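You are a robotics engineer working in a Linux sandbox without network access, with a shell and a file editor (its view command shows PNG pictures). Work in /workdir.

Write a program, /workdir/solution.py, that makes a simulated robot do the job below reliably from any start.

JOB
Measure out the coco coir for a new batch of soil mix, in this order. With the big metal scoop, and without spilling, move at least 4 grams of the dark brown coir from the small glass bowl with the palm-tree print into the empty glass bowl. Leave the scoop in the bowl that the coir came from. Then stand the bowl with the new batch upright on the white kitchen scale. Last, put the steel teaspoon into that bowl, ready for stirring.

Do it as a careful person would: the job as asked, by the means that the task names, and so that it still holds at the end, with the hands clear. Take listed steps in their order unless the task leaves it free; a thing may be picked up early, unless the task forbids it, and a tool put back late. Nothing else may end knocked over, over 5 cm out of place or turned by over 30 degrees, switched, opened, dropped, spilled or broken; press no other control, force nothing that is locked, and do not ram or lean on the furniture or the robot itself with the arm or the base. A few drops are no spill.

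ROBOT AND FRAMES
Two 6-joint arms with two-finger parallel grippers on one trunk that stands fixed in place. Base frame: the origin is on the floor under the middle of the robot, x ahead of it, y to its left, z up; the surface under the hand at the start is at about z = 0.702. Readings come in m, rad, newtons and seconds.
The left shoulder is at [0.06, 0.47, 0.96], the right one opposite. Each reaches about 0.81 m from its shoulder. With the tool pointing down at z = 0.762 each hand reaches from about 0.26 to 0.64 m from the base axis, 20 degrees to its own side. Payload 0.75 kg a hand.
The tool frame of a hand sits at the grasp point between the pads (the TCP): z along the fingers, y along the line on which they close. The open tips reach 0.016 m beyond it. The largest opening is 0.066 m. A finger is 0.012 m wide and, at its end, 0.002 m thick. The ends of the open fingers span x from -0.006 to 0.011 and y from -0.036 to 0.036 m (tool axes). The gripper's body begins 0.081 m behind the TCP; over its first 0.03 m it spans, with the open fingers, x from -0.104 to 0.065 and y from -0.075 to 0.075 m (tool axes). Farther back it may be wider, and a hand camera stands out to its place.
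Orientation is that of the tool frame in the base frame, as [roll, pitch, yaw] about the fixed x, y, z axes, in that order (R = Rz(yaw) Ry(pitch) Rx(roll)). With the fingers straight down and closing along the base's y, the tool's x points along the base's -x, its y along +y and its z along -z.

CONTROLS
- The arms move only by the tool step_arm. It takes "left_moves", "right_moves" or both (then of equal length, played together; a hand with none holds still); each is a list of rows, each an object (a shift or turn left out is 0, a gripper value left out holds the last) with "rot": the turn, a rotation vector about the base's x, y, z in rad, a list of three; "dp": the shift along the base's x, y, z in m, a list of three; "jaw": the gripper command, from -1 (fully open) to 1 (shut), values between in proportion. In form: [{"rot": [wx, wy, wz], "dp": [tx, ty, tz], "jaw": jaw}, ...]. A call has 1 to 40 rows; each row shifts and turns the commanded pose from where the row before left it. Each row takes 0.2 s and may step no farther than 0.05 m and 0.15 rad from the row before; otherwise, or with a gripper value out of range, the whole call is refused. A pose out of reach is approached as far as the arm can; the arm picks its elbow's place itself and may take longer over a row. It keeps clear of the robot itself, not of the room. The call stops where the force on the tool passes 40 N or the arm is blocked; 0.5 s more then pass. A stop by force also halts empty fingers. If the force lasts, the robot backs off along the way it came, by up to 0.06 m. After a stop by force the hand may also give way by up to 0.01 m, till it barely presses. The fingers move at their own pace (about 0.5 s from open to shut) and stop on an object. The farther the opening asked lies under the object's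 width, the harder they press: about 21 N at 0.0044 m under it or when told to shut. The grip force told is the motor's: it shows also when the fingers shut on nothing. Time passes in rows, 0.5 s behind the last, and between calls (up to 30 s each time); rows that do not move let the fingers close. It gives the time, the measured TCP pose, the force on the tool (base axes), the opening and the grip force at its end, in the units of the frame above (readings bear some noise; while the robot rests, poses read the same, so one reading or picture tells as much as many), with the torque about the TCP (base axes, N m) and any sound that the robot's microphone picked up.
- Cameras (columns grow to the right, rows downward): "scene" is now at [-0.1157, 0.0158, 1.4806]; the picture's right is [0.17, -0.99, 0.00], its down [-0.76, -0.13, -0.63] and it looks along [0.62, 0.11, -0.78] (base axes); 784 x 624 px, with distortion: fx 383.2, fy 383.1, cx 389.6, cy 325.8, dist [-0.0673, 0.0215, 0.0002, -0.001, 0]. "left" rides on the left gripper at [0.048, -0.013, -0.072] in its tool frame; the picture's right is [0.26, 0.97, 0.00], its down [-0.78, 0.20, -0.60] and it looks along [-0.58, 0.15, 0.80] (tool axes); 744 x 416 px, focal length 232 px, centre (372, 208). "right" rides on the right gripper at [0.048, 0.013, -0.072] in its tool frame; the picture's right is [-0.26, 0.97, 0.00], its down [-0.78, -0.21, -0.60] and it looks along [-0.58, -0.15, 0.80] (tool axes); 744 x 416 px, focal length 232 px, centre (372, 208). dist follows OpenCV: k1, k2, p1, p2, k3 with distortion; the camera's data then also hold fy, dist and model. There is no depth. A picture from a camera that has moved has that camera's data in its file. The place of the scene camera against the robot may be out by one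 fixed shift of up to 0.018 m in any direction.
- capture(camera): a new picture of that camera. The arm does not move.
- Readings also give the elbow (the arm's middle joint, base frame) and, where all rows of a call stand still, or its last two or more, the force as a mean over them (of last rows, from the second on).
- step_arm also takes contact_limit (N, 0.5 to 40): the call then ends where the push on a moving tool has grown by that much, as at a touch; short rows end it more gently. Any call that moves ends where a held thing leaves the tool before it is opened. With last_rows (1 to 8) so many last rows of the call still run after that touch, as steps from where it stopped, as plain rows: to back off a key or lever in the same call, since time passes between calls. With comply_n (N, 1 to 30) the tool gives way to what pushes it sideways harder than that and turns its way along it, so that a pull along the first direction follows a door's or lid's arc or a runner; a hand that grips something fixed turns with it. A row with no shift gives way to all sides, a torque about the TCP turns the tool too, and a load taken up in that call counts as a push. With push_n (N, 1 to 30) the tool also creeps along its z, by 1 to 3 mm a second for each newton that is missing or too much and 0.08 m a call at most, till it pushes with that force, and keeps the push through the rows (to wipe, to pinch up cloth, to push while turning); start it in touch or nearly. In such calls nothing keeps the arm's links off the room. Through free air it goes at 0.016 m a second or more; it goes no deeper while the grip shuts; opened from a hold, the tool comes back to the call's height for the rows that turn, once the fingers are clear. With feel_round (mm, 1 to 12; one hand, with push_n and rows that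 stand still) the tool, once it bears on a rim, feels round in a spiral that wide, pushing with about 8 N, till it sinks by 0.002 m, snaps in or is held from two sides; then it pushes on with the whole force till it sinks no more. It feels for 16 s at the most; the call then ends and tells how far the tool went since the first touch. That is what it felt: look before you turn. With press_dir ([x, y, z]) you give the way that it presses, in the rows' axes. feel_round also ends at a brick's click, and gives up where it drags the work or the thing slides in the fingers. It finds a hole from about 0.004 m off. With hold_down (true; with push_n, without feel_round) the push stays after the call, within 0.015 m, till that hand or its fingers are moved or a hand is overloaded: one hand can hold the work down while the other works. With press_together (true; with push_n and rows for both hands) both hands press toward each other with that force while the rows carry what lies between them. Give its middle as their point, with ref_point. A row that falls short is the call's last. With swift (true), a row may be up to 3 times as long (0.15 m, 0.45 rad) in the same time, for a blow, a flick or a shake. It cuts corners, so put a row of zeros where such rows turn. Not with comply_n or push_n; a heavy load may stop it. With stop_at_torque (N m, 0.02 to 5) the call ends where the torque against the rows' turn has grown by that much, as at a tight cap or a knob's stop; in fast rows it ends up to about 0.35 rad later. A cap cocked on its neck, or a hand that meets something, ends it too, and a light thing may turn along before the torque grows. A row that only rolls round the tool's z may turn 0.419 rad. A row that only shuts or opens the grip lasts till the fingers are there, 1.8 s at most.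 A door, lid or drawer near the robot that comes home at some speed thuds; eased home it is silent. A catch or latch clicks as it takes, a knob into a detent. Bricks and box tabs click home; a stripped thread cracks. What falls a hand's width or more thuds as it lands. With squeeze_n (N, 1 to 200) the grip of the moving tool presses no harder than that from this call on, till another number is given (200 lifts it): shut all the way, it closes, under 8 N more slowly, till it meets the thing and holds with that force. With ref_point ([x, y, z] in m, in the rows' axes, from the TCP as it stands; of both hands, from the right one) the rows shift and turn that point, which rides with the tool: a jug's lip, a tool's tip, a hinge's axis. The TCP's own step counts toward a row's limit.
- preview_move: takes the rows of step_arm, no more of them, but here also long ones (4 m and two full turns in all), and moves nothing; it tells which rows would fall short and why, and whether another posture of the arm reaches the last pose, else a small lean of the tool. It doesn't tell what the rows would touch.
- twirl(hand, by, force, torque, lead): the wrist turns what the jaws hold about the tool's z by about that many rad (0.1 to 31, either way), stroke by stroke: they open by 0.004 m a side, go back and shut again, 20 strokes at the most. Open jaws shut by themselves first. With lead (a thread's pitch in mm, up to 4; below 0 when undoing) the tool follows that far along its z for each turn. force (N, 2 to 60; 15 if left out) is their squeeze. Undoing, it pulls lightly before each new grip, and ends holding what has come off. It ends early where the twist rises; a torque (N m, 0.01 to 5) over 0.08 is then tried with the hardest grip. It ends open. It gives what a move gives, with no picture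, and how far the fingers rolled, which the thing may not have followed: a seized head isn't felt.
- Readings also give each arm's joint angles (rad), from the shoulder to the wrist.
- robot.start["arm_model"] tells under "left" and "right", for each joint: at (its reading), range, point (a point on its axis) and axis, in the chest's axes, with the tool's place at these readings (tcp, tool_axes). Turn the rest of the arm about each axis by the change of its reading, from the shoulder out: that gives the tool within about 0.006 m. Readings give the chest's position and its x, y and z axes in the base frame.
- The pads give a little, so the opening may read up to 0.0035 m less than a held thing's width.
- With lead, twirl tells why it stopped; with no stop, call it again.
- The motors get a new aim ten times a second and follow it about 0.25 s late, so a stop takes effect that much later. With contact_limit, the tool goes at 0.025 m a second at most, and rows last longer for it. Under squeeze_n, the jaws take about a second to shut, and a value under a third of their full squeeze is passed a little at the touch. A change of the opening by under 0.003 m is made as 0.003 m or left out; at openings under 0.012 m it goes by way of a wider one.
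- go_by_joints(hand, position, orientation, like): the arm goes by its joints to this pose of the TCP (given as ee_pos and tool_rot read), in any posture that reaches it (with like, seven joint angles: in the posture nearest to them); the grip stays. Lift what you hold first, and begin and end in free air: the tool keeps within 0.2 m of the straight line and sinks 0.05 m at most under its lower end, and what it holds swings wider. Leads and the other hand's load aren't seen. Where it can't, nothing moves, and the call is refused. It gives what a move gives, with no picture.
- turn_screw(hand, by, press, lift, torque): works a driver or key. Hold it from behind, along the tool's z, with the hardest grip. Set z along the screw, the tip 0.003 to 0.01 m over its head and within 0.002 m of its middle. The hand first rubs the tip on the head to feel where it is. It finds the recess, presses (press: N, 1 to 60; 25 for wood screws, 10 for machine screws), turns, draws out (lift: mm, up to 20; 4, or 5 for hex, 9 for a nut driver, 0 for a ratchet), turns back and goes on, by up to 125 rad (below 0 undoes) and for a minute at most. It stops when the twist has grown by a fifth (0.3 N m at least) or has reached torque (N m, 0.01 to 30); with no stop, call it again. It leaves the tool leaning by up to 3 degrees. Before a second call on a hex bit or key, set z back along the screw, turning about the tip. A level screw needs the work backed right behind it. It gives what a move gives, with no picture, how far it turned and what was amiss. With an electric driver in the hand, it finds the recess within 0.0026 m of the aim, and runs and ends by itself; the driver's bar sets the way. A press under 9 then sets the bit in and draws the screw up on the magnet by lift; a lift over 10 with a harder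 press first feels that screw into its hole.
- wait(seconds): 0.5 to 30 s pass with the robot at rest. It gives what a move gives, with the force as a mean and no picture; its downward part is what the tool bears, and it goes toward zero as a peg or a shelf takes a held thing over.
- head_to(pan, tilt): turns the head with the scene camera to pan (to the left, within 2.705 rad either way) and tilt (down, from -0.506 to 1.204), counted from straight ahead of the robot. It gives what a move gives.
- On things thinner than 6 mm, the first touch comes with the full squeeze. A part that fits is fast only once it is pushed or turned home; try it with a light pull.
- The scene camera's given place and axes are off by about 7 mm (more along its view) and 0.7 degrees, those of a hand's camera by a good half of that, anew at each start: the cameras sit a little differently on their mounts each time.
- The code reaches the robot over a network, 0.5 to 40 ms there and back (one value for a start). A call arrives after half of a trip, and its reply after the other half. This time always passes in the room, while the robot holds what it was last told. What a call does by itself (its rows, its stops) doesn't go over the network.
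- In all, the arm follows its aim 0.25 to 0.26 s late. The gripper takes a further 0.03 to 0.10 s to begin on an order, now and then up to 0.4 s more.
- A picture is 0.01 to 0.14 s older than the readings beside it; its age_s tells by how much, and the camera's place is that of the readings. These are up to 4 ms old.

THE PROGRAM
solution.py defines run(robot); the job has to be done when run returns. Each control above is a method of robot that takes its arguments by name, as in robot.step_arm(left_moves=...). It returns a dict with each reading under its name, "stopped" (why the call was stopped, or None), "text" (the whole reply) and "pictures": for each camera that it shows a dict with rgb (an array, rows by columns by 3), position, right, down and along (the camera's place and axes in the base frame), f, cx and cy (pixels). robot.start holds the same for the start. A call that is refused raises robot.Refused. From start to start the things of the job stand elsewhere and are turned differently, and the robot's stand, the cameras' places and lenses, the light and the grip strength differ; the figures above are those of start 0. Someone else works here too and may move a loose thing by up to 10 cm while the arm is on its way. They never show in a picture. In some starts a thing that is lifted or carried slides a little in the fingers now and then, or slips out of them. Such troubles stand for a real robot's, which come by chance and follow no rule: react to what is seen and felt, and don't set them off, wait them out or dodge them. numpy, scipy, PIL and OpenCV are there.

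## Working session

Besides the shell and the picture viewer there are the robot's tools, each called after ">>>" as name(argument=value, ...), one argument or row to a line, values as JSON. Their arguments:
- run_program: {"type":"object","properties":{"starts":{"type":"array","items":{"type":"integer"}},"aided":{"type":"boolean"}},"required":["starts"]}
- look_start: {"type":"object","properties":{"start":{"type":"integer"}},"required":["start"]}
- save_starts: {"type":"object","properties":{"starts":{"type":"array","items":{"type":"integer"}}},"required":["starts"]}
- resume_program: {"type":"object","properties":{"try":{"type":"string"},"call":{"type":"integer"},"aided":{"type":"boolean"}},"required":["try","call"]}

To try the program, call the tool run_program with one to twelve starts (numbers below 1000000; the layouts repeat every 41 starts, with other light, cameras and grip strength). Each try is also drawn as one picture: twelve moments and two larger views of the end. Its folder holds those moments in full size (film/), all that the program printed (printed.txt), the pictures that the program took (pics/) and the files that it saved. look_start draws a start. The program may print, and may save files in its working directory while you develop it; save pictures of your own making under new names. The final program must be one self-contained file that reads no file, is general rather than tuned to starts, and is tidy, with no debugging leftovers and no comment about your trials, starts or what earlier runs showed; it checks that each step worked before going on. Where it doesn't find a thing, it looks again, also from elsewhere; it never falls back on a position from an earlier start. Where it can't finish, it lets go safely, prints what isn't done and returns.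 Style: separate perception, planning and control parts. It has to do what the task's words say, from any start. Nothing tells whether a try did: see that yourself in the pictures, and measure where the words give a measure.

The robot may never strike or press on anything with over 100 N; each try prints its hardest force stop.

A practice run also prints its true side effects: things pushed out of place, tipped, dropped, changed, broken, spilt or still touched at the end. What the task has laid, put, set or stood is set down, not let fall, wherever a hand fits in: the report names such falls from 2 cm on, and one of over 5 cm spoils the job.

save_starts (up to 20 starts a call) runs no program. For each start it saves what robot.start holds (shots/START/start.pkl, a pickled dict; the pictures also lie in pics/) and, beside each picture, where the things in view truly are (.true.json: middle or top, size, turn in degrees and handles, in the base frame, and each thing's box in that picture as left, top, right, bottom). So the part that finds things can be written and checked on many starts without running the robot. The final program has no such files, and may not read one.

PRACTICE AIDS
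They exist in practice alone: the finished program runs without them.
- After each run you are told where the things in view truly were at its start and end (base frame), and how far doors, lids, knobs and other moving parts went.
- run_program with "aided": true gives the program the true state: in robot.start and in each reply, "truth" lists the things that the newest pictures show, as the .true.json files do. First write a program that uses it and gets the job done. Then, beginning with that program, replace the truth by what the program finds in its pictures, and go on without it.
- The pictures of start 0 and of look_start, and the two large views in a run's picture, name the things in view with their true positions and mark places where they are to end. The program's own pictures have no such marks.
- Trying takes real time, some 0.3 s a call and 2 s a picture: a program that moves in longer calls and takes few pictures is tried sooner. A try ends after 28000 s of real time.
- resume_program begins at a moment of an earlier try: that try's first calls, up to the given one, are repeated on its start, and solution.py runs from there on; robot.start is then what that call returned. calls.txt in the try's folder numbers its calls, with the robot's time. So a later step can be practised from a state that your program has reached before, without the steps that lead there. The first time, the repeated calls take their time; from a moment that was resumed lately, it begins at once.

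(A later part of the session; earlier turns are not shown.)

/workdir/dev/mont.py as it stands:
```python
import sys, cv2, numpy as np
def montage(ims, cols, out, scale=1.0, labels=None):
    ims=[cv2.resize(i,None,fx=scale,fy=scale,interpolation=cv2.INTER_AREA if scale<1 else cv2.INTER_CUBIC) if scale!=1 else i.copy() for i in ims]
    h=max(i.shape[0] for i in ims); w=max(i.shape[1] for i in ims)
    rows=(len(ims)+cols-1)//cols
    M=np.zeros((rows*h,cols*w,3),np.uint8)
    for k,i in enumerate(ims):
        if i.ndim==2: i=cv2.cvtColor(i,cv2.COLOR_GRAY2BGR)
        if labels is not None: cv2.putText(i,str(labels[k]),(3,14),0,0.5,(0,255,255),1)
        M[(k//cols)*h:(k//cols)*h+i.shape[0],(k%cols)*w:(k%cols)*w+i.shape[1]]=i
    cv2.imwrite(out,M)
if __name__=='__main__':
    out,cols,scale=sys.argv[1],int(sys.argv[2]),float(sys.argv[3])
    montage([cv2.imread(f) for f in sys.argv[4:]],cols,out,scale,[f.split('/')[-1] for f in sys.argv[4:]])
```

```bash
cd /workdir; cat src/60_job.py
```

```text
# =============================================================================
# The job
# =============================================================================

SIGHT = {SCOOP: 0.24, SPOON: 0.22, COIR_BOWL: 0.25, BATCH_BOWL: 0.27, SCALE: 0.32}
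GRIPPED = {SCOOP: (0.009, 0.026), BATCH_BOWL: (0.001, 0.012), SPOON: (0.001, 0.012)}
GRAMS_ASKED = 4.0
SURPLUS = 1.22
NUDGE = 0.009
MOST_LEEWAY = 0.008
LOOSE_TURN = 0.45
MOST_RETAKES = 5
ROUNDS = 16


class Worker:
    """One arm with its planner: it travels, looks, grips, carries and lets go."""

    def __init__(self, rig, side, other_side, world):
        self.rig, self.arm, self.world = rig, rig.arms[side], world
        self.plan = Planner(self.arm, rig.arms[other_side], world)
        self.mate = self.held = self.hold = self.meant_hold = self.origin = None

    def park(self):
        if self.held is None and np.abs(self.arm.target() - PARKED).max() > 0.25:
            self.arm.glide(self.plan.route(PARKED))

    def travel(self, tool):
        """Go to a pose by a free way."""
        self.mate.park()
        load = None if self.held is None else carried(self.held, self.hold)
        self.arm.glide(self.plan.route(self.arm.inverse(tool), load, (self.held,)))
        self.note_load()

    def slide(self, tools, step=0.012, turn=0.07, **options):
        """Go straight from pose to pose."""
        self.mate.park()
        path = self.arm.inverse(in_steps(Pose.chain(self.arm.forward(self.arm.target()), tools), step, turn))
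        if self.arm.room(path[1:]).min() < -0.1 or np.abs(np.diff(path, axis=0)).max() > 0.8:
            raise Trouble(f"the {self.arm.side} arm can't follow its way")
        self.arm.follow(path[1:], **options)
        self.note_load()

    def carry(self, poses, step=0.012, turn=0.07):
        self.slide(poses @ self.hold, step, turn)

    def grips(self):
        """Whether the fingers stand as far apart as the held thing is thick."""
        by_wall = self.held is SCOOP and self.hold.p[0] > 0
        least, most = (-1, 0.008) if by_wall else GRIPPED[self.held]
        return least <= self.arm.opening() <= most

    def note_load(self):
        if self.held is not None:
            self.world.poses[self.held] = self.arm.pose() @ self.hold.inv()
            if not self.grips():
                raise Trouble(f"the {self.held.name} isn't in the fingers")

    def look(self, slack=0.002):
        """A picture by the hand's camera; with little slack, what it shows is placed as this hand sees it."""
        view = self.rig.look(self.arm.side)
        view.slack[:2] = slack
        return view

    def release(self):
        shape, self.held = self.held, None
        self.arm.grip(0.8 * GAPE)
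        self.slide(closing_in(shape, self.arm.forward(self.arm.target()))[0])

    def withdraw(self):
        """After a mishap: let go of what isn't gripped any more, and rise clear of the work."""
        if self.held is not None:
            self.world.poses[self.held] = self.arm.pose() @ self.hold.inv()
            if not self.grips():
                self.world.lost_at.setdefault(self.held, self.world.poses[self.held])
                self.held = None
        if self.held is None and self.arm.opening() < 0.7 * GAPE:
            self.arm.grip(GAPE)
        tool = self.arm.pose()
        lowest = tool.p if self.held is None else (tool @ self.hold.inv()).apply(self.held.MIDDLE)
        if lowest[2] < TABLE + 0.12 and self.held is not BATCH_BOWL:
            clear = tool if self.held else tool.shifted(-0.02 * tool.R[:, 2])
            self.slide(Pose.chain(clear, clear.shifted(UP * min(TABLE + 0.13 - lowest[2], 0.08))))
            self.arm.settle()

    def put_back(self):
        """Set the held thing down where it was taken from."""
        self.travel(self.origin.shifted(UP * 0.04) @ self.hold)
        self.carry(self.origin, 0.005)
        self.release()


class Job:
    """The steps in their order. Each looks first, tells whether its result is there, and else works toward it."""

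    def __init__(self, robot):
        self.rig, self.world = Rig(robot), World()
        self.poses = self.world.poses
        self.right, self.left = self.workers = [Worker(self.rig, *sides, self.world) for sides in (SIDES, SIDES[::-1])]
        self.right.mate, self.left.mate = self.left, self.right
        self.sweeps = self.loads = 0
        self.retakes = {SCOOP: 0, SPOON: 0}

    # ---- Looking

    def sweep(self):
        """Pictures of the whole table by the free hands and the head; each time from other places."""
        postures = SURVEY_POSTURES + np.array([0.12, -0.1, 0, 0, 0, 0.5]) * np.sin(2.0 * self.sweeps)
        self.sweeps += 1
        views = []
        for worker in self.workers:
            worker.mate.park()
            for joints in postures[worker.plan.tightness(postures, FULL_OPENING, None, ())[0] > 0.02]:
                if not worker.held:
                    worker.arm.glide(worker.plan.route(joints), 0.045, 0.14)
                    views.append(worker.look())
            worker.park()
        return views + [self.rig.look("scene")]

    def survey(self):
        """Look over the table from many sides, calibrate by that, and find the things."""
        for arm in self.rig.arms.values():
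            arm.glide([PARKED], 0.045, 0.14)
        self.rig.aim_head(0.0, 0.85)
        views = self.sweep()
        calibrate(self.rig, views)
        self.poses.clear()
        for shape in (SCALE, BATCH_BOWL, COIR_BOWL, SCOOP, SPOON):
            pose = find(shape, self.poses, views)
            if pose is None:
                raise Trouble(f"the {shape.name} can't be found")
            self.poses[shape] = pose
        self.world.clutter = Clutter(self.poses, views)
        return True

    def observe(self, shape, farther=0.0, toward=None, earlier=()):
        """A picture of a thing by a free hand's camera, from another side than the earlier ones."""
        points, eyes = self.poses[shape].apply(shape.outline(UP)[0][::4]), [view.pose.p for view in earlier]
        options = [(*worker.plan.view(points, SIGHT[shape] + farther, toward, eyes), worker)
                   for worker in self.workers if not worker.held]
        best, = cheapest(np.array([option[0] for option in options]), "no camera can get a view")
        _, tool, worker = options[best]
        worker.travel(tool)
        if worker.arm.opening() < FULL_OPENING - 0.005:
            worker.arm.grip(FULL_OPENING)
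        return worker.look()

    def note(self, shape, views):
        """Note where the pictures show a resting thing. Tells whether they show it."""
        pose = locate(shape, self.poses, views)
        if pose is not None:
            self.poses[shape] = pose
        return pose is not None

    def search(self, shape):
        """Look for a lost thing all over the table."""
        pose = find(shape, self.poses, self.sweep())
        if pose is not None:
            self.poses[shape] = pose

    def inspect(self, shape):
        """Look at a resting thing from close by; from farther off and then all over the table if it isn't found."""
        views = []
        for farther in (0.0, 0.0, 0.08, 0.08, 0.15, 0.15):
            views.append(self.observe(shape, farther, earlier=views))
            if len(views) > 1:
                latest = views[-3:] + [self.rig.look("scene")]
                if self.note(shape, latest):
                    return latest
        self.search(shape)
        raise Trouble(f"the {shape.name} isn't where it was last seen")

    def stayed(self, shape, views):
        """Whether a thing is about where it was last seen."""
        before = self.poses[shape]
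        if not self.note(shape, views):
            self.inspect(shape)
        after = self.poses[shape]
        return before.gap(after)[0] < 0.012 and before.R[:, 0] @ after.R[:, 0] > np.cos(0.2)

    def check_hold(self, worker, target):
        """Measure how the held thing sits in the fingers. Returns pictures of the target beside it."""
        shape, pose = worker.held, self.poses[worker.held]
        aside = np.cross(UP, pose.R[:, 0]) if shape is SCOOP else np.zeros(3)
        aside *= np.sign(aside @ (pose.p - worker.mate.arm.kin.shoulder))
        sides = []
        for _ in range(2):
            for thing, toward in ((shape, aside - UP), (target, None)):
                with suppress(NoWay):
                    sides.append(self.observe(thing, toward=toward, earlier=sides))
            worker.mate.park()
            views = sides + [worker.look(0.0005), self.rig.look("scene")]
            pose = worker.arm.pose() @ worker.hold.inv()
            pose = pose if shape is SPOON else in_hand(shape, pose, worker.arm.pose(), views)
            if pose:
                break
        else:
            raise Trouble(f"the {shape.name} isn't seen in the hand")
        before, worker.hold = worker.hold, pose.inv() @ worker.arm.pose()
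        worker.note_load()
        if shape is SCOOP:
            if before.gap(worker.hold)[1] > LOOSE_TURN and self.retakes[SCOOP] < MOST_RETAKES:
                self.rest_scoop()
            for view in views:
                view.hide(pose.apply(shape.hull))
        return views

    def laid_in(self, shape, bowl):
        """Whether a utensil lies in the bowl. One that fell in is taken up and laid anew, if a few tries do it."""
        pose = self.poses[shape]
        if not holds_tip(bowl, self.poses[bowl], shape, pose):
            return False
        fall = (self.world.lost_at.get(shape, pose).apply(shape.MIDDLE) - pose.apply(shape.MIDDLE))[2]
        self.retakes[shape] += fall > 0.02
        return fall <= 0.02 or self.retakes[shape] > MOST_RETAKES

    def grams_in_batch(self):
        view = self.observe(BATCH_BOWL)
        view.hide(self.poses[SCOOP].apply(SCOOP.hull))
        self.stayed(BATCH_BOWL, [view, self.rig.look("scene")])
        return coir_grams(self.poses[BATCH_BOWL], view)

    # ---- Handling

    def grasp(self, worker, shape, hold, askew=Pose()):
        """Close in on a thing and grip it, unless it has been moved meanwhile."""
        gape = gape_for(askew)
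        ahead = np.array([NUDGE * (shape is SCOOP and hold.p[0] < 0), 0, 0])
        landing = askew @ hold.shifted(-ahead)
        self.world.failed_grips.append(self.poses[shape] @ askew @ hold)
        worker.arm.grip(gape)
        worker.travel(closing_in(shape, self.poses[shape] @ landing, gape)[0])
        hovering = worker.arm.target()
        stayed = self.stayed(shape, [worker.look(0.0003), self.rig.look("scene")])
        if not stayed or (hovering != worker.arm.target()).any():
            raise Trouble(f"the {shape.name} isn't where it was")
        course = closing_in(shape, self.poses[shape] @ landing, gape)
        worker.slide(course[1])
        worker.arm.settle()
        worker.slide(course[2], 0.008, contact_limit=36)
        if ahead.any():
            worker.arm.grip(0.7 * gape)
            worker.slide(course[2].shifted(self.poses[shape].R @ ahead * 1.3), 0.006)
        worker.arm.grip(0.0)
        worker.origin = self.poses[shape] @ askew
        worker.held, worker.hold, worker.meant_hold = shape, worker.origin.inv() @ worker.arm.pose(), hold
        worker.note_load()
        self.world.failed_grips.pop()
        self.world.lost_at.pop(shape, None)

    def take(self, workers, shape, use_of):
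        """Pick up a utensil with a hold that serves for its use, or else lay it where such a hold can be had."""
        side, hold, askew, way = plan_pick([worker.plan for worker in workers], shape, use_of)
        worker = self.workers[SIDES.index(side)]
        self.grasp(worker, shape, hold, askew)
        if way is None:
            worker.slide(worker.plan.rising(carried(shape, worker.hold), (shape, worker.mate.arm)))
        else:
            worker.carry(way[1:-1])
            worker.arm.settle()
            worker.carry(way[-1], 0.008)
            worker.release()

    def line_up(self, worker, target, approach):
        """Approach a target till it and the hold are seen to be as planned. Returns the rest of the way."""
        self.note(target, self.check_hold(worker, target))
        for _ in range(4):
            way = approach()
            hold, way = worker.hold, self.poses[target].inv() @ way
            if self.stayed(target, self.check_hold(worker, target)) and hold.gap(worker.hold)[1] < 0.12:
                way = self.poses[target] @ way
                worker.carry(way[0], 0.008, 0.04)
                worker.arm.settle()
                return way[1:]
        raise Trouble(f"the {worker.held.name} can't be lined up with the {target.name}")

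    def poise(self, ways_of):
        """Bring the scoop to the start of its best way at a bowl; once it has been in one, it is kept level."""
        worker = self.right
        ways, cost = ways_of(worker.hold)
        if self.world.scoop_over_bowls() and worker.origin.p[2] > TABLE + 0.04:
            ferry, way = worker.plan.joining(ways, cost, worker.hold)
            worker.carry(ferry, 0.008, 0.04)
        else:
            way = ways[cheapest(cost, "the scoop can't be brought over the bowl")]
            worker.travel(way[0] @ worker.hold)
        return way

    def move_load(self):
        """One stroke through the coir, one pour, and back over the coir bowl."""
        worker = self.right
        stroke = self.line_up(worker, COIR_BOWL, partial(self.poise, worker.plan.strokes))
        dip, dig, rise = stroke[:5], stroke[5:11], stroke[11:]
        worker.carry(dip, 0.01, 0.07)
        worker.origin = dig[-1]
        worker.carry(Pose.chain(dig, rise), 0.005, 0.04)
        pour = self.line_up(worker, BATCH_BOWL, partial(self.poise, worker.plan.pours))
        poised = self.poses[SCOOP]
        self.loads += 1
        worker.carry(pour, 0.006, 0.05)
        self.rig.robot.wait(seconds=1.0)
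        worker.carry(Pose.chain(pour[::-1], poised), 0.012, 0.1)
        self.check_hold(worker, BATCH_BOWL)
        self.poise(worker.plan.beddings)

    def lay_scoop(self, next_hold=None):
        """Lay the held scoop into the coir bowl."""
        worker = self.right
        beddings = partial(worker.plan.beddings, next_hold=next_hold)
        worker.carry(self.line_up(worker, COIR_BOWL, partial(self.poise, beddings)), 0.007, 0.06)
        worker.release()

    def rest_scoop(self):
        """A scoop that swings in the fingers would catch on the rims: leave it in the bowl that it hangs over."""
        worker = self.right
        for bowl in (COIR_BOWL, BATCH_BOWL):
            if np.linalg.norm((self.poses[SCOOP].apply(SCOOP.LOAD) - self.poses[bowl].p)[:2]) < bowl.radius:
                self.retakes[SCOOP] += 1
                worker.carry(worker.plan.sinking(bowl, worker.hold), 0.006, 0.06)
                worker.release()
                raise Trouble("the scoop has come loose in the fingers")

    def bring_bowl(self):
        """Carry the batch bowl, upright, to just over the scale's pan."""
        worker, held = self.left, self.poses[BATCH_BOWL]
        upright = Pose(held.p, rot_z(bearing(held.R[:, 0])))
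        ways, cost = worker.plan.bowl_ways(BATCH_BOWL, upright, worker.hold, self.poses[SCALE].apply(SCALE.PAN))
        way = ways[cheapest(cost, "the batch bowl can't be brought to the scale")]
        worker.carry(way[1:-1])
        return way[-2:]

    def bring_spoon(self, worker):
        ways, cost = worker.plan.spoon_ways(worker.hold)
        way = ways[cheapest(cost, "the teaspoon can't be brought into the batch bowl")]
        worker.travel(way[0] @ worker.hold)
        return way

    # ---- The steps

    def fill(self):
        aside = np.linalg.norm((self.poses[SCOOP].apply(SCOOP.LOAD) - self.poses[BATCH_BOWL].p)[:2])
        if self.loads and aside > BATCH_BOWL.radius and self.grams_in_batch() > GRAMS_ASKED * SURPLUS:
            return True
        if not self.right.held:
            self.inspect(SCOOP)
            self.take([self.right], SCOOP, Planner.scoop_use)
        if self.right.held:
            try:
                self.move_load()
            except NoWay:
                self.lay_scoop(self.right.meant_hold)
        return False

    def leave_scoop(self):
        worker = self.right
        if not worker.held:
            self.note(COIR_BOWL, self.inspect(SCOOP))
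            if self.laid_in(SCOOP, COIR_BOWL):
                return True
            self.take([worker], SCOOP, Planner.scoop_use)
        if worker.held:
            self.lay_scoop()
        return False

    def weigh(self):
        worker = self.left
        if not worker.held:
            self.stayed(SCALE, self.inspect(BATCH_BOWL))
            pan = self.poses[SCALE].apply(SCALE.PAN)
            if np.linalg.norm(self.poses[BATCH_BOWL].p - pan) < 0.025:
                return True
            self.grasp(worker, BATCH_BOWL, worker.plan.bowl_grip(BATCH_BOWL, pan))
            worker.carry(worker.origin.shifted(UP * 0.045), 0.008)
            worker.arm.settle()
        standing = self.line_up(worker, SCALE, self.bring_bowl)[-1]
        worker.carry(standing.shifted(UP * -0.008), 0.004)
        worker.release()
        return False

    def add_spoon(self):
        if not any(worker.held for worker in self.workers):
            self.note(BATCH_BOWL, self.inspect(SPOON))
            if self.laid_in(SPOON, BATCH_BOWL):
                return True
            self.take(self.workers, SPOON, Planner.spoon_use)
        for worker in self.workers:
            if worker.held:
                worker.carry(self.line_up(worker, BATCH_BOWL, partial(self.bring_spoon, worker)), 0.008)
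                worker.release()
        return False

    def attempt(self, action):
        """The action's result, or the trouble that it ran into."""
        try:
            return action()
        except (Trouble, self.rig.robot.Refused) as trouble:
            return trouble

    def achieve(self, step):
        """Work at a step till its result is seen. Returns what kept it from being done, if anything."""
        problem, self.world.leeway = "its result isn't seen", 0.0
        for _ in range(ROUNDS):
            outcome = self.attempt(step)
            if outcome is True:
                return None
            if isinstance(outcome, NoWay):
                self.world.leeway = min(self.world.leeway + 0.002, MOST_LEEWAY)
            if outcome:
                problem = outcome
                print(f"Setback: {problem}.")
                for worker in self.workers:
                    self.attempt(worker.withdraw)
        return problem

    def work(self):
        steps = [("finding the things", self.survey), ("moving the coir into the empty bowl", self.fill),
                 ("leaving the scoop in the coir bowl", self.leave_scoop),
                 ("standing the batch on the scale", self.weigh), ("putting the teaspoon in", self.add_spoon)]
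        for k, (_, step) in enumerate(steps):
            problem = self.achieve(step)
            if problem:
                print(f"Stopped, since {problem}. Not done: {'; '.join(name for name, _ in steps[k:])}.")
                break
        if self.right.held is SCOOP and self.world.scoop_over_bowls():
            self.attempt(self.lay_scoop)
        for worker in self.workers:
            if worker.held:
                self.attempt(worker.put_back)
            self.attempt(worker.park)


def run(robot):
    Job(robot).work()
```

```bash
cd /workdir; cat dev/disp3.py; python3 dev/disp3.py 047 416:.338,.24 417:.388,.24 419:.388,.24 420:.288,.14 421:.338,.14 422:.338,.29 423:.338,.19; ls runs | tail -12; cat runs/047_start418/printed.txt | head -40
```

```text
# disp3.py run start:x,y ...   (x,y = true pan top)  -> view/a.png: the display in the try's own last pictures
import sys,glob,json,cv2,numpy as np; sys.path.insert(0,'/workdir/dev')
from mont import montage
def proj(c,P):
    d=P-np.array(c['position']); x,y,z=(d@np.array(c[k]) for k in('right','down','along')); z=np.maximum(z,1e-3); x,y=x/z,y/z
    if 'dist' in c:
        r=x*x+y*y; k=1+c['dist'][0]*r+c['dist'][1]*r*r; x,y=x*k,y*k
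    return (c['f']*x+c['cx']).astype(np.float32),(c.get('fy',c['f'])*y+c['cy']).astype(np.float32)
ims=[];lab=[]
for a in sys.argv[2:]:
    s,xy=a.split(':'); x,y=map(float,xy.split(',')); d=f'/workdir/runs/{sys.argv[1]}_start{s}/pics'
    A,B=np.meshgrid(np.arange(-0.065,-0.14,-0.0006),np.arange(0.065,-0.075,-0.0006),indexing='ij'); P=np.stack([x+A,y+B,0*A+0.72],-1)
    opts=[]
    for f in sorted(glob.glob(d+'/*.json'),key=lambda f:int(f.split('/')[-1].split('_')[0]))[-14:]:
        c=json.load(open(f)); im=cv2.imread(f[:-4]+'png'); u,v=proj(c,P); r=cv2.remap(im,u,v,cv2.INTER_CUBIC)
        b,g,rr=cv2.split(r.astype(float)+1); white=np.median(r.reshape(-1,3)[r.reshape(-1,3).min(1)>=np.percentile(r.min(2),70)],0)+1
        green=((g/white[1])/(rr/white[2])>1.07)&(g>70)&((b/white[0])/(rr/white[2])>0.98)
        res=np.hypot(u[60,0]-u[60,-1],v[60,0]-v[60,-1])*np.hypot(u[0,100]-u[-1,100],v[0,100]-v[-1,100])
        opts.append((min(green.sum(),1800)*min(res,9000)**0.5*(res<1e6),f.split('/')[-1][:-5],r))
    for o in sorted(opts,key=lambda o:-o[0])[:2]: ims.append(o[2]); lab.append(s+' '+o[1])
montage(ims,4,'/workdir/view/a.png',1,lab)
046_start19
046_start32
046_start4
046_start40
047_start416
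047_start417
047_start418
047_start419
047_start420
047_start421
047_start422
047_start423
Setback: the scoop isn't where it was.
Setback: the scoop can't be picked up where it lies.
Setback: the scoop can't be picked up where it lies.
Setback: the scoop can't be picked up where it lies.
Setback: the scoop can't be picked up where it lies.
Setback: the scoop can't be picked up where it lies.
Setback: the scoop can't be picked up where it lies.
Setback: the scoop can't be picked up where it lies.
Setback: the scoop can't be picked up where it lies.
Setback: the scoop can't be picked up where it lies.
Setback: the scoop can't be picked up where it lies.
Setback: the scoop can't be picked up where it lies.
Setback: the scoop can't be picked up where it lies.
Setback: the scoop can't be picked up where it lies.
Setback: the scoop can't be picked up where it lies.
Setback: the scoop can't be picked up where it lies.
Stopped, since the scoop can't be picked up where it lies. Not done: moving the coir into the empty bowl; leaving the scoop in the coir bowl; standing the batch on the scale; putting the teaspoon in.
```

View /workdir/view/a.png

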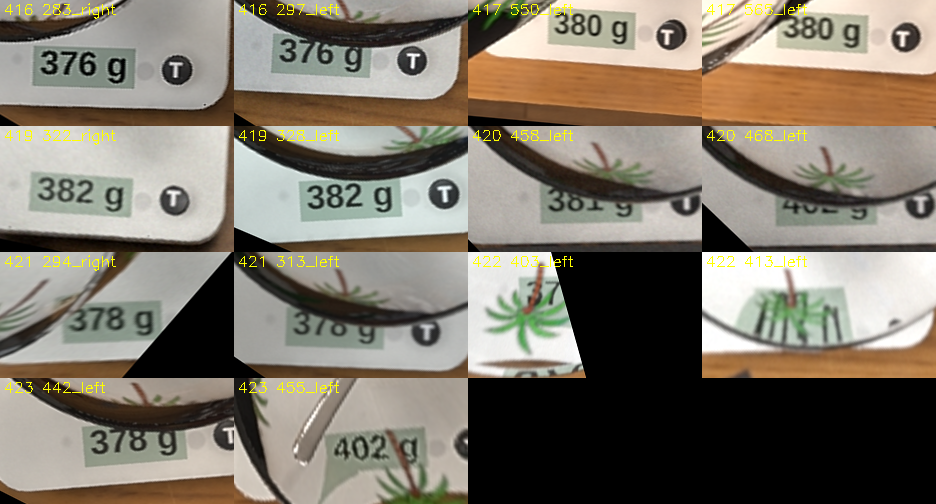

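```bash
cd /workdir; cat src/10_geometry.py src/15_shapes.py
```

```text
"""Measure out coco coir: scoop it into the empty bowl, leave the scoop in the
coir bowl, stand the new batch on the scale and put the teaspoon into it.

Parts: geometry, control, perception, planning, and the job that ties them together.
All lengths are in metres, all angles in radians, all poses in the base frame.
"""
from contextlib import suppress
from copy import copy
from functools import lru_cache, partial

import cv2
import numpy as np
from scipy import ndimage
from scipy.sparse.csgraph import dijkstra
from scipy.spatial.distance import cdist
from scipy.spatial.transform import Rotation

cv2.setNumThreads(1)

# =============================================================================
# Geometry
# =============================================================================

TABLE = 0.702
PLATE = np.array([[-0.5, -0.7, 0.765], [0.185, 0.7, 0.832]])
UP = np.array([0.0, 0.0, 1.0])
SIDES = ("right", "left")


class Trouble(Exception):
    """A step that could not be done."""


class NoWay(Trouble):
    """A step for which no move can be planned."""


def unit(v):
    v = np.asarray(v, float)
    return v / np.linalg.norm(v, axis=-1, keepdims=True)


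def heading(angle):
    return np.stack([np.cos(angle), np.sin(angle), np.zeros(np.shape(angle))], -1)


def bearing(v):
    return np.arctan2(v[..., 1], v[..., 0])


def combinations(*values):
    """Every way to take one of each list, as one flat array for each list."""
    return [a.ravel() for a in np.meshgrid(*values, indexing="ij")]


def rot_about(axis, angle):
    i, j = (axis + 1) % 3, (axis + 2) % 3
    R = np.zeros(np.shape(angle) + (3, 3))
    R[..., axis, axis] = 1
    R[..., i, i] = R[..., j, j] = np.cos(angle)
    R[..., j, i] = np.sin(angle)
    R[..., i, j] = -R[..., j, i]
    return R


rot_x, rot_y, rot_z = (partial(rot_about, axis) for axis in range(3))


def rot_exp(w):
    w = np.array(w, float)
    return Rotation.from_rotvec(w.reshape(-1, 3)).as_matrix().reshape(w.shape + (3,))


def rot_log(R):
    return Rotation.from_matrix(np.array(R).reshape(-1, 3, 3)).as_rotvec().reshape(R.shape[:-1])


def turned(R, v):
    return (R @ np.asarray(v, float)[..., None])[..., 0]


def back(R):
    return np.swapaxes(R, -1, -2)


class Pose:
    """A rigid transform, or a whole array of them: positions and rotation matrices."""

    def __init__(self, p=(0, 0, 0), R=np.eye(3)):
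        self.shape = np.broadcast_shapes(np.shape(p)[:-1], np.shape(R)[:-2])
        self.p = np.zeros(self.shape + (3,)) + p
        self.R = np.zeros(self.shape + (3, 3)) + R

    @staticmethod
    def chain(*parts):
        """Single poses and rows of poses, joined to one row."""
        return Pose(np.concatenate([part.p.reshape(-1, 3) for part in parts]),
                    np.concatenate([part.R.reshape(-1, 3, 3) for part in parts]))

    @staticmethod
    def courses(*stages):
        """Arrays of poses, joined along a new last axis."""
        shape = np.broadcast_shapes(*(stage.shape for stage in stages))
        return Pose(np.stack([np.broadcast_to(stage.p, shape + (3,)) for stage in stages], -2),
                    np.stack([np.broadcast_to(stage.R, shape + (3, 3)) for stage in stages], -3))

    def __getitem__(self, index):
        index = index if isinstance(index, tuple) else (index,)
        return Pose(self.p[index + (slice(None),)], self.R[index + (slice(None),) * 2])

    def __matmul__(self, other):
        return Pose(self.p + turned(self.R, other.p), self.R @ other.R)

    def inv(self):
        return Pose(-turned(back(self.R), self.p), back(self.R))

    def apply(self, points):
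        moved = np.asarray(points, float) @ back(self.R)
        return moved + (self.p[..., None, :] if self.shape and np.ndim(points) > 1 else self.p)

    def shifted(self, shift):
        return Pose(self.p + shift, self.R)

    def nudged(self, change):
        """Shifted by the first three numbers and turned by the last three, in its own axes."""
        return self @ Pose(change[..., :3], rot_exp(change[..., 3:]))

    def toward(self, other, share):
        share = np.asarray(share, float)[..., None]
        turn = rot_exp(share * rot_log(other.R @ back(self.R)))
        return Pose(self.p + share * (other.p - self.p), turn @ self.R)

    def gap(self, other):
        """Distance and angle to another pose."""
        return np.linalg.norm(other.p - self.p, axis=-1), np.linalg.norm(rot_log(other.R @ back(self.R)), axis=-1)


def in_steps(poses, step, turn):
    """A row of poses, with more put between them so that neighbours lie close."""
    dense = [poses[0]]
    for k in range(poses.shape[0] - 1):
        distance, angle = poses[k].gap(poses[k + 1])
        n = int(max(distance / step, angle / turn)) + 1
        dense.append(poses[k].toward(poses[k + 1], np.arange(1, n + 1) / n))
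    return Pose.chain(*dense)


class Kinematics:
    """One arm's six joints, from the shoulder out."""

    UPPER, FORE, HAND, CRANK = 0.3059, 0.3, 0.1997, 0.1974

    def __init__(self, side, start):
        model = start["arm_model"][side]
        limits = np.delete(np.array(model["range"]), 2, axis=0)
        self.low, self.high = limits.T
        self.shoulder = np.array(start["chest position"]) + model["point"][1]
        self.sign = 1 if side == "right" else -1

    def links(self, joints):
        """The elbow's place, the wrist's place and the tool's pose."""
        q = np.moveaxis(joints, -1, 0)
        waist = rot_z(self.sign * q[0])
        fore = waist @ rot_y(q[1] + q[2])
        R = fore @ rot_z(self.sign * q[3]) @ rot_y(q[4]) @ rot_z(self.sign * q[5])
        elbow = self.shoulder + (waist @ rot_y(q[1] + self.CRANK))[..., 2] * self.UPPER
        wrist = elbow + fore[..., 2] * self.FORE
        return elbow, wrist, Pose(wrist + R[..., 2] * self.HAND, R)

    def forward(self, joints):
        return self.links(joints)[2]

    def sag(self, q):
        """How far the joints give under the arm's own weight."""
        level, steep = np.sin(q[1] + q[2]), np.cos(q[1] + q[2])
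        return np.array([0.0, 0.0156 * np.sin(q[1] + self.CRANK) + 0.0114 * level, 0.0054 * level,
                         -0.0087 * level * np.sin(q[3]) * np.sin(q[4]),
                         0.0042 * (steep * np.sin(q[4]) + level * np.cos(q[3]) * np.cos(q[4])), 0.0])

    def inverse(self, tool):
        """Joint angles with the elbow up and the wrist's bend positive; the elbow is straight if out of reach."""
        d = tool.p - tool.R[..., 2] * self.HAND - self.shoulder
        span = np.clip(np.linalg.norm(d, axis=-1), 0.02, self.UPPER + self.FORE - 1e-6)
        rise = np.arctan2(np.hypot(d[..., 0], d[..., 1]), d[..., 2])
        upper = rise - np.arccos((self.UPPER**2 + span**2 - self.FORE**2) / (2 * self.UPPER * span))
        fore = rise + np.arccos((self.FORE**2 + span**2 - self.UPPER**2) / (2 * self.FORE * span))
        M = back(rot_z(bearing(d)) @ rot_y(fore)) @ tool.R
        return np.stack([self.sign * bearing(d), upper - self.CRANK, fore - upper + self.CRANK,
                         self.sign * np.arctan2(M[..., 1, 2], M[..., 0, 2]),
                         np.arccos(np.clip(M[..., 2, 2], -1, 1)),
                         self.sign * np.arctan2(M[..., 2, 1], -M[..., 2, 0])], -1)


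class View:
    """A picture with its camera's pose and lens."""

    def __init__(self, picture, name):
        self.name = name
        self.rgb = picture["rgb"]
        u, _, vt = np.linalg.svd(np.column_stack([picture[k] for k in ("right", "down", "along")]))
        self.pose = Pose(picture["position"], u @ vt)
        self.lens = np.array([[picture["f"], 0, picture["cx"] - 0.5],
                              [0, picture.get("fy", picture["f"]), picture["cy"] - 0.5], [0, 0, 1]])
        self.dist = np.array(picture.get("dist", np.zeros(5)), float)
        self.mount, self.joints = self.pose, None
        self.free = np.ones(self.rgb.shape[:2], np.float32)
        self.slack = np.full(3, 0.002)

    def project(self, points):
        """Pixels of the points; far outside the picture for those behind the camera."""
        c = (np.asarray(points, float) - self.pose.p) @ self.pose.R
        depth = np.maximum(c[..., 2], 1e-4)
        x, y = c[..., 0] / depth, c[..., 1] / depth
        if self.dist.any():
            k1, k2, p1, p2, k3 = self.dist
            r2 = np.minimum(x * x + y * y, 3.0)
            gain = 1 + r2 * (k1 + r2 * (k2 + r2 * k3))
            x, y = (x * gain + 2 * p1 * x * y + p2 * (r2 + 2 * x * x),
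                    y * gain + p1 * (r2 + 2 * y * y) + 2 * p2 * x * y)
        pixels = np.stack([x, y], -1) * np.diag(self.lens)[:2] + self.lens[:2, 2]
        return np.where(c[..., 2:] > 1e-3, np.clip(pixels, -1e4, 1e4), -1e4)

    def rays(self, pixels):
        """Unit directions of the pixels in the camera's own axes."""
        flat = cv2.undistortPoints(np.asarray(pixels, float).reshape(-1, 1, 2), self.lens, self.dist)
        return unit(np.c_[flat[:, 0], np.ones(len(flat))])

    def silhouette(self, points):
        """The pixels that the hull of the points covers, with a small border."""
        pixels, inside = self.project(points), np.zeros(self.free.shape, np.float32)
        if (pixels > -1e4).all():
            cv2.fillConvexPoly(inside, cv2.convexHull(pixels.astype(np.int32)), 1)
        return cv2.dilate(inside, np.ones((5, 5)))

    def hide(self, points):
        self.free = self.free * (1 - self.silhouette(points))

    def hide_robot(self, cover):
        """Mark what the robot's base plate and a cover of balls hide."""
        height, width = self.free.shape
        pixels = np.stack(np.meshgrid(np.arange(1.5, width, 4), np.arange(1.5, height, 4)), -1)
        rays, middles = self.rays(pixels) @ self.pose.R.T, cover[:, :3] - self.pose.p
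        grazing = (middles**2).sum(1) - cover[:, 3]**2
        hit = (rays @ middles.T > np.sqrt(np.where(grazing > 0, grazing, np.inf))).any(1)
        for z in PLATE[:, 2]:
            reach = (z - self.pose.p[2]) / rays[:, 2]
            hit |= (reach > 0) & (self.pose.p[0] + reach * rays[:, 0] < PLATE[1, 0] + 0.004)
        hidden = cv2.resize(hit.reshape(pixels.shape[:2]).astype(np.float32), (width, height))
        self.free *= cv2.dilate(hidden, np.ones((3, 3))) == 0

    def sample(self, image, points):
        """The image's values where the points appear; zero outside it."""
        pixels = self.project(points).astype(np.float32)
        grid = pixels.reshape(-1, pixels.shape[-2], 2)
        values = cv2.remap(image, grid[..., 0], grid[..., 1], cv2.INTER_LINEAR)
        return values.reshape(pixels.shape[:-1] + image.shape[2:])

    def shows(self, points):
        return self.sample(self.free, points) > 0.99


class Grid:
    """A rectangle of the table seen from above: rows run along x, columns along y."""

    def __init__(self, x0, x1, y0, y1, cell):
        self.origin, self.cell = np.array([x0, y0]), cell
        self.x, self.y = np.meshgrid(np.arange(x0, x1, cell), np.arange(y0, y1, cell), indexing="ij")

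    def points(self, z):
        return np.stack([self.x, self.y, np.full_like(self.x, z)], -1)

    def place(self, index):
        return self.origin + np.asarray(index) * self.cell


# =============================================================================
# Shapes
#
# Each tells how far points lie from it, gives balls (x, y, z, radius) that cover it, and its outline
# as an eye sees it: points, their tangents, and the side on which the picture shows more of its CUE.
# =============================================================================

def balls(points, radius):
    points = np.reshape(points, (-1, 3))
    return np.c_[points, np.broadcast_to(radius, len(points))]


def block(low, high, radius):
    """Balls that fill a box."""
    axes = [np.linspace(a + radius, b - radius, int((b - a - 2 * radius) / (1.5 * radius)) + 2)
            for a, b in zip(low, high)]
    return balls(np.column_stack(combinations(*axes)), radius)


def placed(pose, cover):
    return balls(pose.apply(cover[:, :3]), cover[:, 3])


def ball_distance(points, cover):
    nearest = np.full(points.shape[:-1], np.inf)
    for *middle, radius in cover:
        nearest = np.minimum(nearest, np.linalg.norm(points - middle, axis=-1) - radius)
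    return nearest


def box_distance(points, low, high):
    beyond = np.maximum(np.asarray(low) - points, points - np.asarray(high))
    return np.linalg.norm(np.maximum(beyond, 0), axis=-1) + np.minimum(beyond.max(-1), 0)


def ring(radius, height, count):
    return heading(np.arange(count) * 2 * np.pi / count) * radius + UP * height


def contour(corners, count):
    """Points at even steps along a line that has the thing on its left, with tangents and inward directions."""
    length = np.r_[0, np.cumsum(np.linalg.norm(np.diff(corners, axis=0), axis=1))]
    ends = np.column_stack([np.interp(np.linspace(0, length[-1], count + 1), length, c) for c in np.transpose(corners)])
    tangents = unit(np.diff(ends, axis=0))
    return np.array([(ends[1:] + ends[:-1]) / 2, tangents, np.cross(UP, tangents)])


def edge_line(stations):
    """The upper edge of a utensil, from its rear end round its tip and back."""
    return np.r_[stations[:, :3] * [1, -1, 1], stations[::-1, :3]]


class Bowl:
    """A round glass bowl; its frame lies under the middle of its foot."""

    WALL, FLOOR, REACH = 0.0035, 0.006, 0.09
    CUE, EDGES = "dark", {"dark": 1.0}

    def __init__(self, name, radius, height):
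        self.name, self.radius, self.height = name, radius, height
        self.MIDDLE = UP * height * 0.7
        self.radii = radius * np.array([0.55, 0.76, 0.86, 0.945, 1.0])
        self.levels = height * np.array([0.0, 0.27, 0.48, 0.685, 1.0])
        self.hull = np.concatenate([ring(r, z, 24) for r, z in zip(self.radii, self.levels)])
        self.balls = balls(self.hull, 0.0)
        r, z = np.meshgrid(np.arange(300) / 1000, np.arange(300) / 1000, indexing="ij")
        outer = np.interp(z, self.levels, self.radii)
        glass = (z <= height) & (r <= outer) & ((r >= outer - self.WALL) | (z <= self.FLOOR))
        self.table = ndimage.distance_transform_edt(~glass) / 1000

    def distance(self, points):
        r, z = np.hypot(points[..., 0], points[..., 1]), points[..., 2]
        return self.table[tuple(np.clip(v * 1000 + 0.5, 0, 299).astype(int) for v in (r, z))]

    def covers(self, point):
        return np.hypot(*point[:2]) < 0.7 * self.radius

    def outline(self, eye):
        """The rim; the glass under it looks dark."""
        outward = ring(1.0, 0.0, 96)
        wall = -UP - 0.18 * outward
        facing = (np.cross(np.cross(UP, outward), wall) * (eye - UP * self.height - self.radius * outward)).sum(1) < 0
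        points = outward * (self.radius - np.where(facing, 0.003, 0.0))[:, None] + UP * self.height
        return points, np.cross(UP, outward), wall

    def lift(self, points, gap):
        """How far the points have to rise to lie that gap clear of the bowl."""
        r = np.hypot(points[..., 0], points[..., 1])
        inside = np.interp(r + self.WALL + gap, self.radii, self.levels)
        surface = np.where(r < self.radius + gap, np.maximum(inside, self.FLOOR), 0.0)
        return (surface + gap - points[..., 2]).max(-1)


class Scoop:
    """The scoop; its frame lies where the handle meets the pan, x to the tip, z up."""

    name = "scoop"
    # Along the pan: x, half its width, the height of its rim and that of its keel.
    STATIONS = np.array([[0, 35.5, 10.5, -22.5], [40, 37.4, 10.7, -23.3], [70, 37.6, 10.0, -24.0],
                         [86, 37.3, 6.6, -24.0], [105, 35.6, -1.3, -23.3], [114, 31.0, -5.5, -22.5],
                         [121, 24.8, -9.2, -21.5], [128, 13.0, -16.0, -20.0], [131, 0.5, -18.9, -19.0]]) / 1000
    TIP = np.array([0.131, 0.0, -0.019])
    MIDDLE = np.array([0.02, 0.0, 0.0])
    LOAD = np.array([0.105, 0.0, -0.005])
    GRIP = np.array([-0.025, 0.0, 0.0])
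    # Along the handle: x and its radius.
    HANDLE = np.array([[-91, 0], [-89.5, 5], [-86, 8], [-80, 9.8], [-68, 10.5], [-50, 9.3], [-35, 7.9], [-20, 7.5],
                       [-5, 8]]) / 1000
    LYING = Pose([0, 0, 0.0225])
    FACE = np.column_stack(combinations(np.linspace(0.02, 0.1, 6), [-0.015, 0, 0.015], [-0.01]))
    REACH, CUE, EDGES = 0.14, "grey", {"grey": 1.0, "dark": 0.6}

    def __init__(self):
        stations = np.r_[np.arange(0, 0.12, 0.004), np.arange(0.12, 0.131, 0.002), 0.131]
        self.hull = np.concatenate([self.section(x, 13) for x in stations])
        self.handle_balls = balls(np.linspace([-0.08, 0, 0], [-0.01, 0, 0], 6), 0.01)
        self.balls = np.r_[balls([self.section(x, 7) for x in np.linspace(0, 0.13, 9)], 0.0), self.handle_balls]
        rim = edge_line(self.STATIONS)
        self.rim = np.concatenate([contour(rim, 72), contour(rim[[-1, 0]], 18)], 1)
        self.handle = contour(edge_line(np.c_[self.HANDLE[::-1] * [1, -1], 0 * self.HANDLE[:, 0]]), 40)

    def outline(self, eye):
        """The pan's rim, and the handle's sides as they face the eye."""
        return np.concatenate([self.rim, self.handle @ rot_x(np.arctan2(-eye[1], eye[2])).T], 1)

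    def section(self, x, count):
        """Points across the pan, from rim to rim."""
        width, rim, keel = (np.interp(x, self.STATIONS[:, 0], column) for column in self.STATIONS.T[1:])
        radius = (width**2 + (rim - keel)**2) / (2 * (rim - keel))
        angle = np.linspace(-1, 1, count) * np.arctan2(width, radius - rim + keel)
        return np.c_[np.full(count, x), radius * np.sin(angle), keel + radius * (1 - np.cos(angle))]

    def distance(self, points):
        return np.minimum(box_distance(points, [0, -0.037, -0.024], [0.13, 0.037, 0.011]),
                          box_distance(points, [-0.09, -0.008, -0.008], [0, 0.008, 0.008]))


class Spoon:
    """The teaspoon; its frame lies on the table under its middle, x to its bowl."""

    name = "teaspoon"
    # Along it: x, half its width, the height of its edge and that of its underside.
    STATIONS = np.array([[-70, 1.5, 2, 0], [-65, 4, 2.5, 0.5], [-45, 3.7, 5, 3], [-18, 2.8, 9, 7], [10, 2, 13, 11],
                         [23, 2.5, 13, 11], [29, 8, 11, 6], [37, 13, 9.5, 1.5], [47, 14.5, 8.5, 0],
                         [58, 12, 8, 1], [66, 7, 8, 4], [70, 1, 8, 7]]) / 1000
    MIDDLE = np.array([0.0, 0.0, 0.007])
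    BALANCE = np.array([0.012, 0.0, 0.007])
    GRIP = np.array([-0.005, 0.0, 0.01])
    LYING = Pose()
    TIP = np.array([0.07, 0.0, 0.007])
    FACE = STATIONS[1:-1, :3] * [1, 0, 1]
    REACH, CUE, EDGES = 0.08, "grey", {"grey": 1.0}

    def __init__(self):
        x = np.linspace(-0.07, 0.07, 57)
        width, edge, keel = (np.interp(x, self.STATIONS[:, 0], column) for column in self.STATIONS.T[1:])
        self.hull = np.r_[np.c_[x, width, edge], np.c_[x, -width, edge], np.c_[x, 0 * x, keel]]
        self.balls = balls(self.hull[::4], 0.0)
        self.edge = contour(edge_line(self.STATIONS), 90)

    def outline(self, eye):
        return self.edge

    def underside(self, x):
        return np.interp(x, self.STATIONS[:, 0], self.STATIONS[:, 3])

    def distance(self, points):
        return box_distance(points, [-0.07, -0.012, 0], [0.07, 0.012, 0.013])


class SpoonHandle(Spoon):
    """What shows of the teaspoon in a bowl: its handle, darker than the ground."""

    CUE, EDGES = "dark", {"dark": 1.0, "grey": 1.0}

    def outline(self, eye):
        return self.edge[:, self.edge[0, :, 0] < 0.02]


class Scale:
    """The kitchen scale; its frame lies under its middle, x from the display to the pan."""

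    name = "scale"
    HALF, CORNER = np.array([0.11, 0.085]), 0.016
    MIDDLE = np.array([0.0, 0.0, 0.018])
    PAN = np.array([0.018, 0.0, 0.018])
    FACE = np.column_stack(combinations(np.linspace(-0.1, 0.1, 6), np.linspace(-0.075, 0.075, 5), [0.018]))
    REACH, CUE, EDGES = 0.145, "grey", {"grey": 1.0}

    def __init__(self):
        turn = np.radians(np.r_[0:91:30, 90:181:30, 180:271:30, 270:361:30])
        middles = np.repeat([[1, 1], [-1, 1], [-1, -1], [1, -1]], 4, 0) * (self.HALF - self.CORNER)
        corners = np.c_[middles, np.full(16, 0.017)] + self.CORNER * heading(turn)
        self.edge = contour(np.r_[corners, corners[:1]], 100)
        self.hull = np.r_[corners, corners * [1, 1, 0]]

    def outline(self, eye):
        """The upper edge; the lower one where the side faces the eye."""
        points, tangents, inward = self.edge
        return points - 0.013 * np.outer(((eye - points) * inward).sum(1) < 0, UP), tangents, inward

    def beside(self, points):
        """How far the points lie outside its edge, as seen from above."""
        return box_distance(points[..., :2], self.CORNER - self.HALF, self.HALF - self.CORNER) - self.CORNER

    def covers(self, point):
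        return self.beside(point) < 0

    def distance(self, points):
        return box_distance(np.stack([self.beside(points), points[..., 2]], -1), [-1, -1], [0, self.PAN[2]])


class Hand:
    """The gripper, in the tool's frame."""

    # Along a finger: z, its radius there, and x of the two balls that cover it.
    FINGER = np.array([[12, 3, -3, 8], [3, 4.5, -2, 8], [-10, 6.5, -2, 10], [-25, 10, -2, 13],
                       [-45, 14, -3, 22], [-65, 18, -3, 22]]) / 1000
    BODY = np.r_[block([-0.04, -0.08, -0.14], [0.045, 0.08, -0.078], 0.022),
                 block([-0.11, -0.027, -0.13], [-0.03, 0.027, -0.076], 0.018),
                 balls([[0.045, 0, -0.088]], 0.026), balls([[0, 0, -0.16], [0, 0, -0.2]], 0.045)]
    BULK = np.array([[0, 0, -0.03, 0.05], [0, 0.04, -0.1, 0.06], [0, -0.04, -0.1, 0.06],
                     [-0.07, 0, -0.1, 0.05], [0, 0, -0.18, 0.055]])

    def wedges(self, opening):
        """Corners whose hull covers each finger as the hand's own camera sees it."""
        cuts = [(0.017, 0.012, -0.007, 0.004), (-0.025, 0.022, -0.013, 0.017), (-0.064, 0.015, -0.02, 0.08)]
        corners = np.array([[x, y + opening / 2, z] for z, front, rear, thick in cuts
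                            for x in (front, rear) for y in (-0.0005, thick)])
        return corners, corners * [1, -1, 1]

    def tips(self, opening):
        return np.column_stack(combinations([-0.006, 0.011], np.array([-1, 1]) * (opening / 2 + 0.002), [0.016]))

    def fingers(self, opening):
        return np.array([[x, side * (opening / 2 + radius), z, radius]
                         for side in (1, -1) for z, radius, *across in self.FINGER for x in across])


COIR_BOWL = Bowl("coir bowl", 0.072, 0.073)
BATCH_BOWL = Bowl("batch bowl", 0.085, 0.081)
SCOOP, SPOON, SPOON_HANDLE, SCALE, HAND = Scoop(), Spoon(), SpoonHandle(), Scale(), Hand()
```

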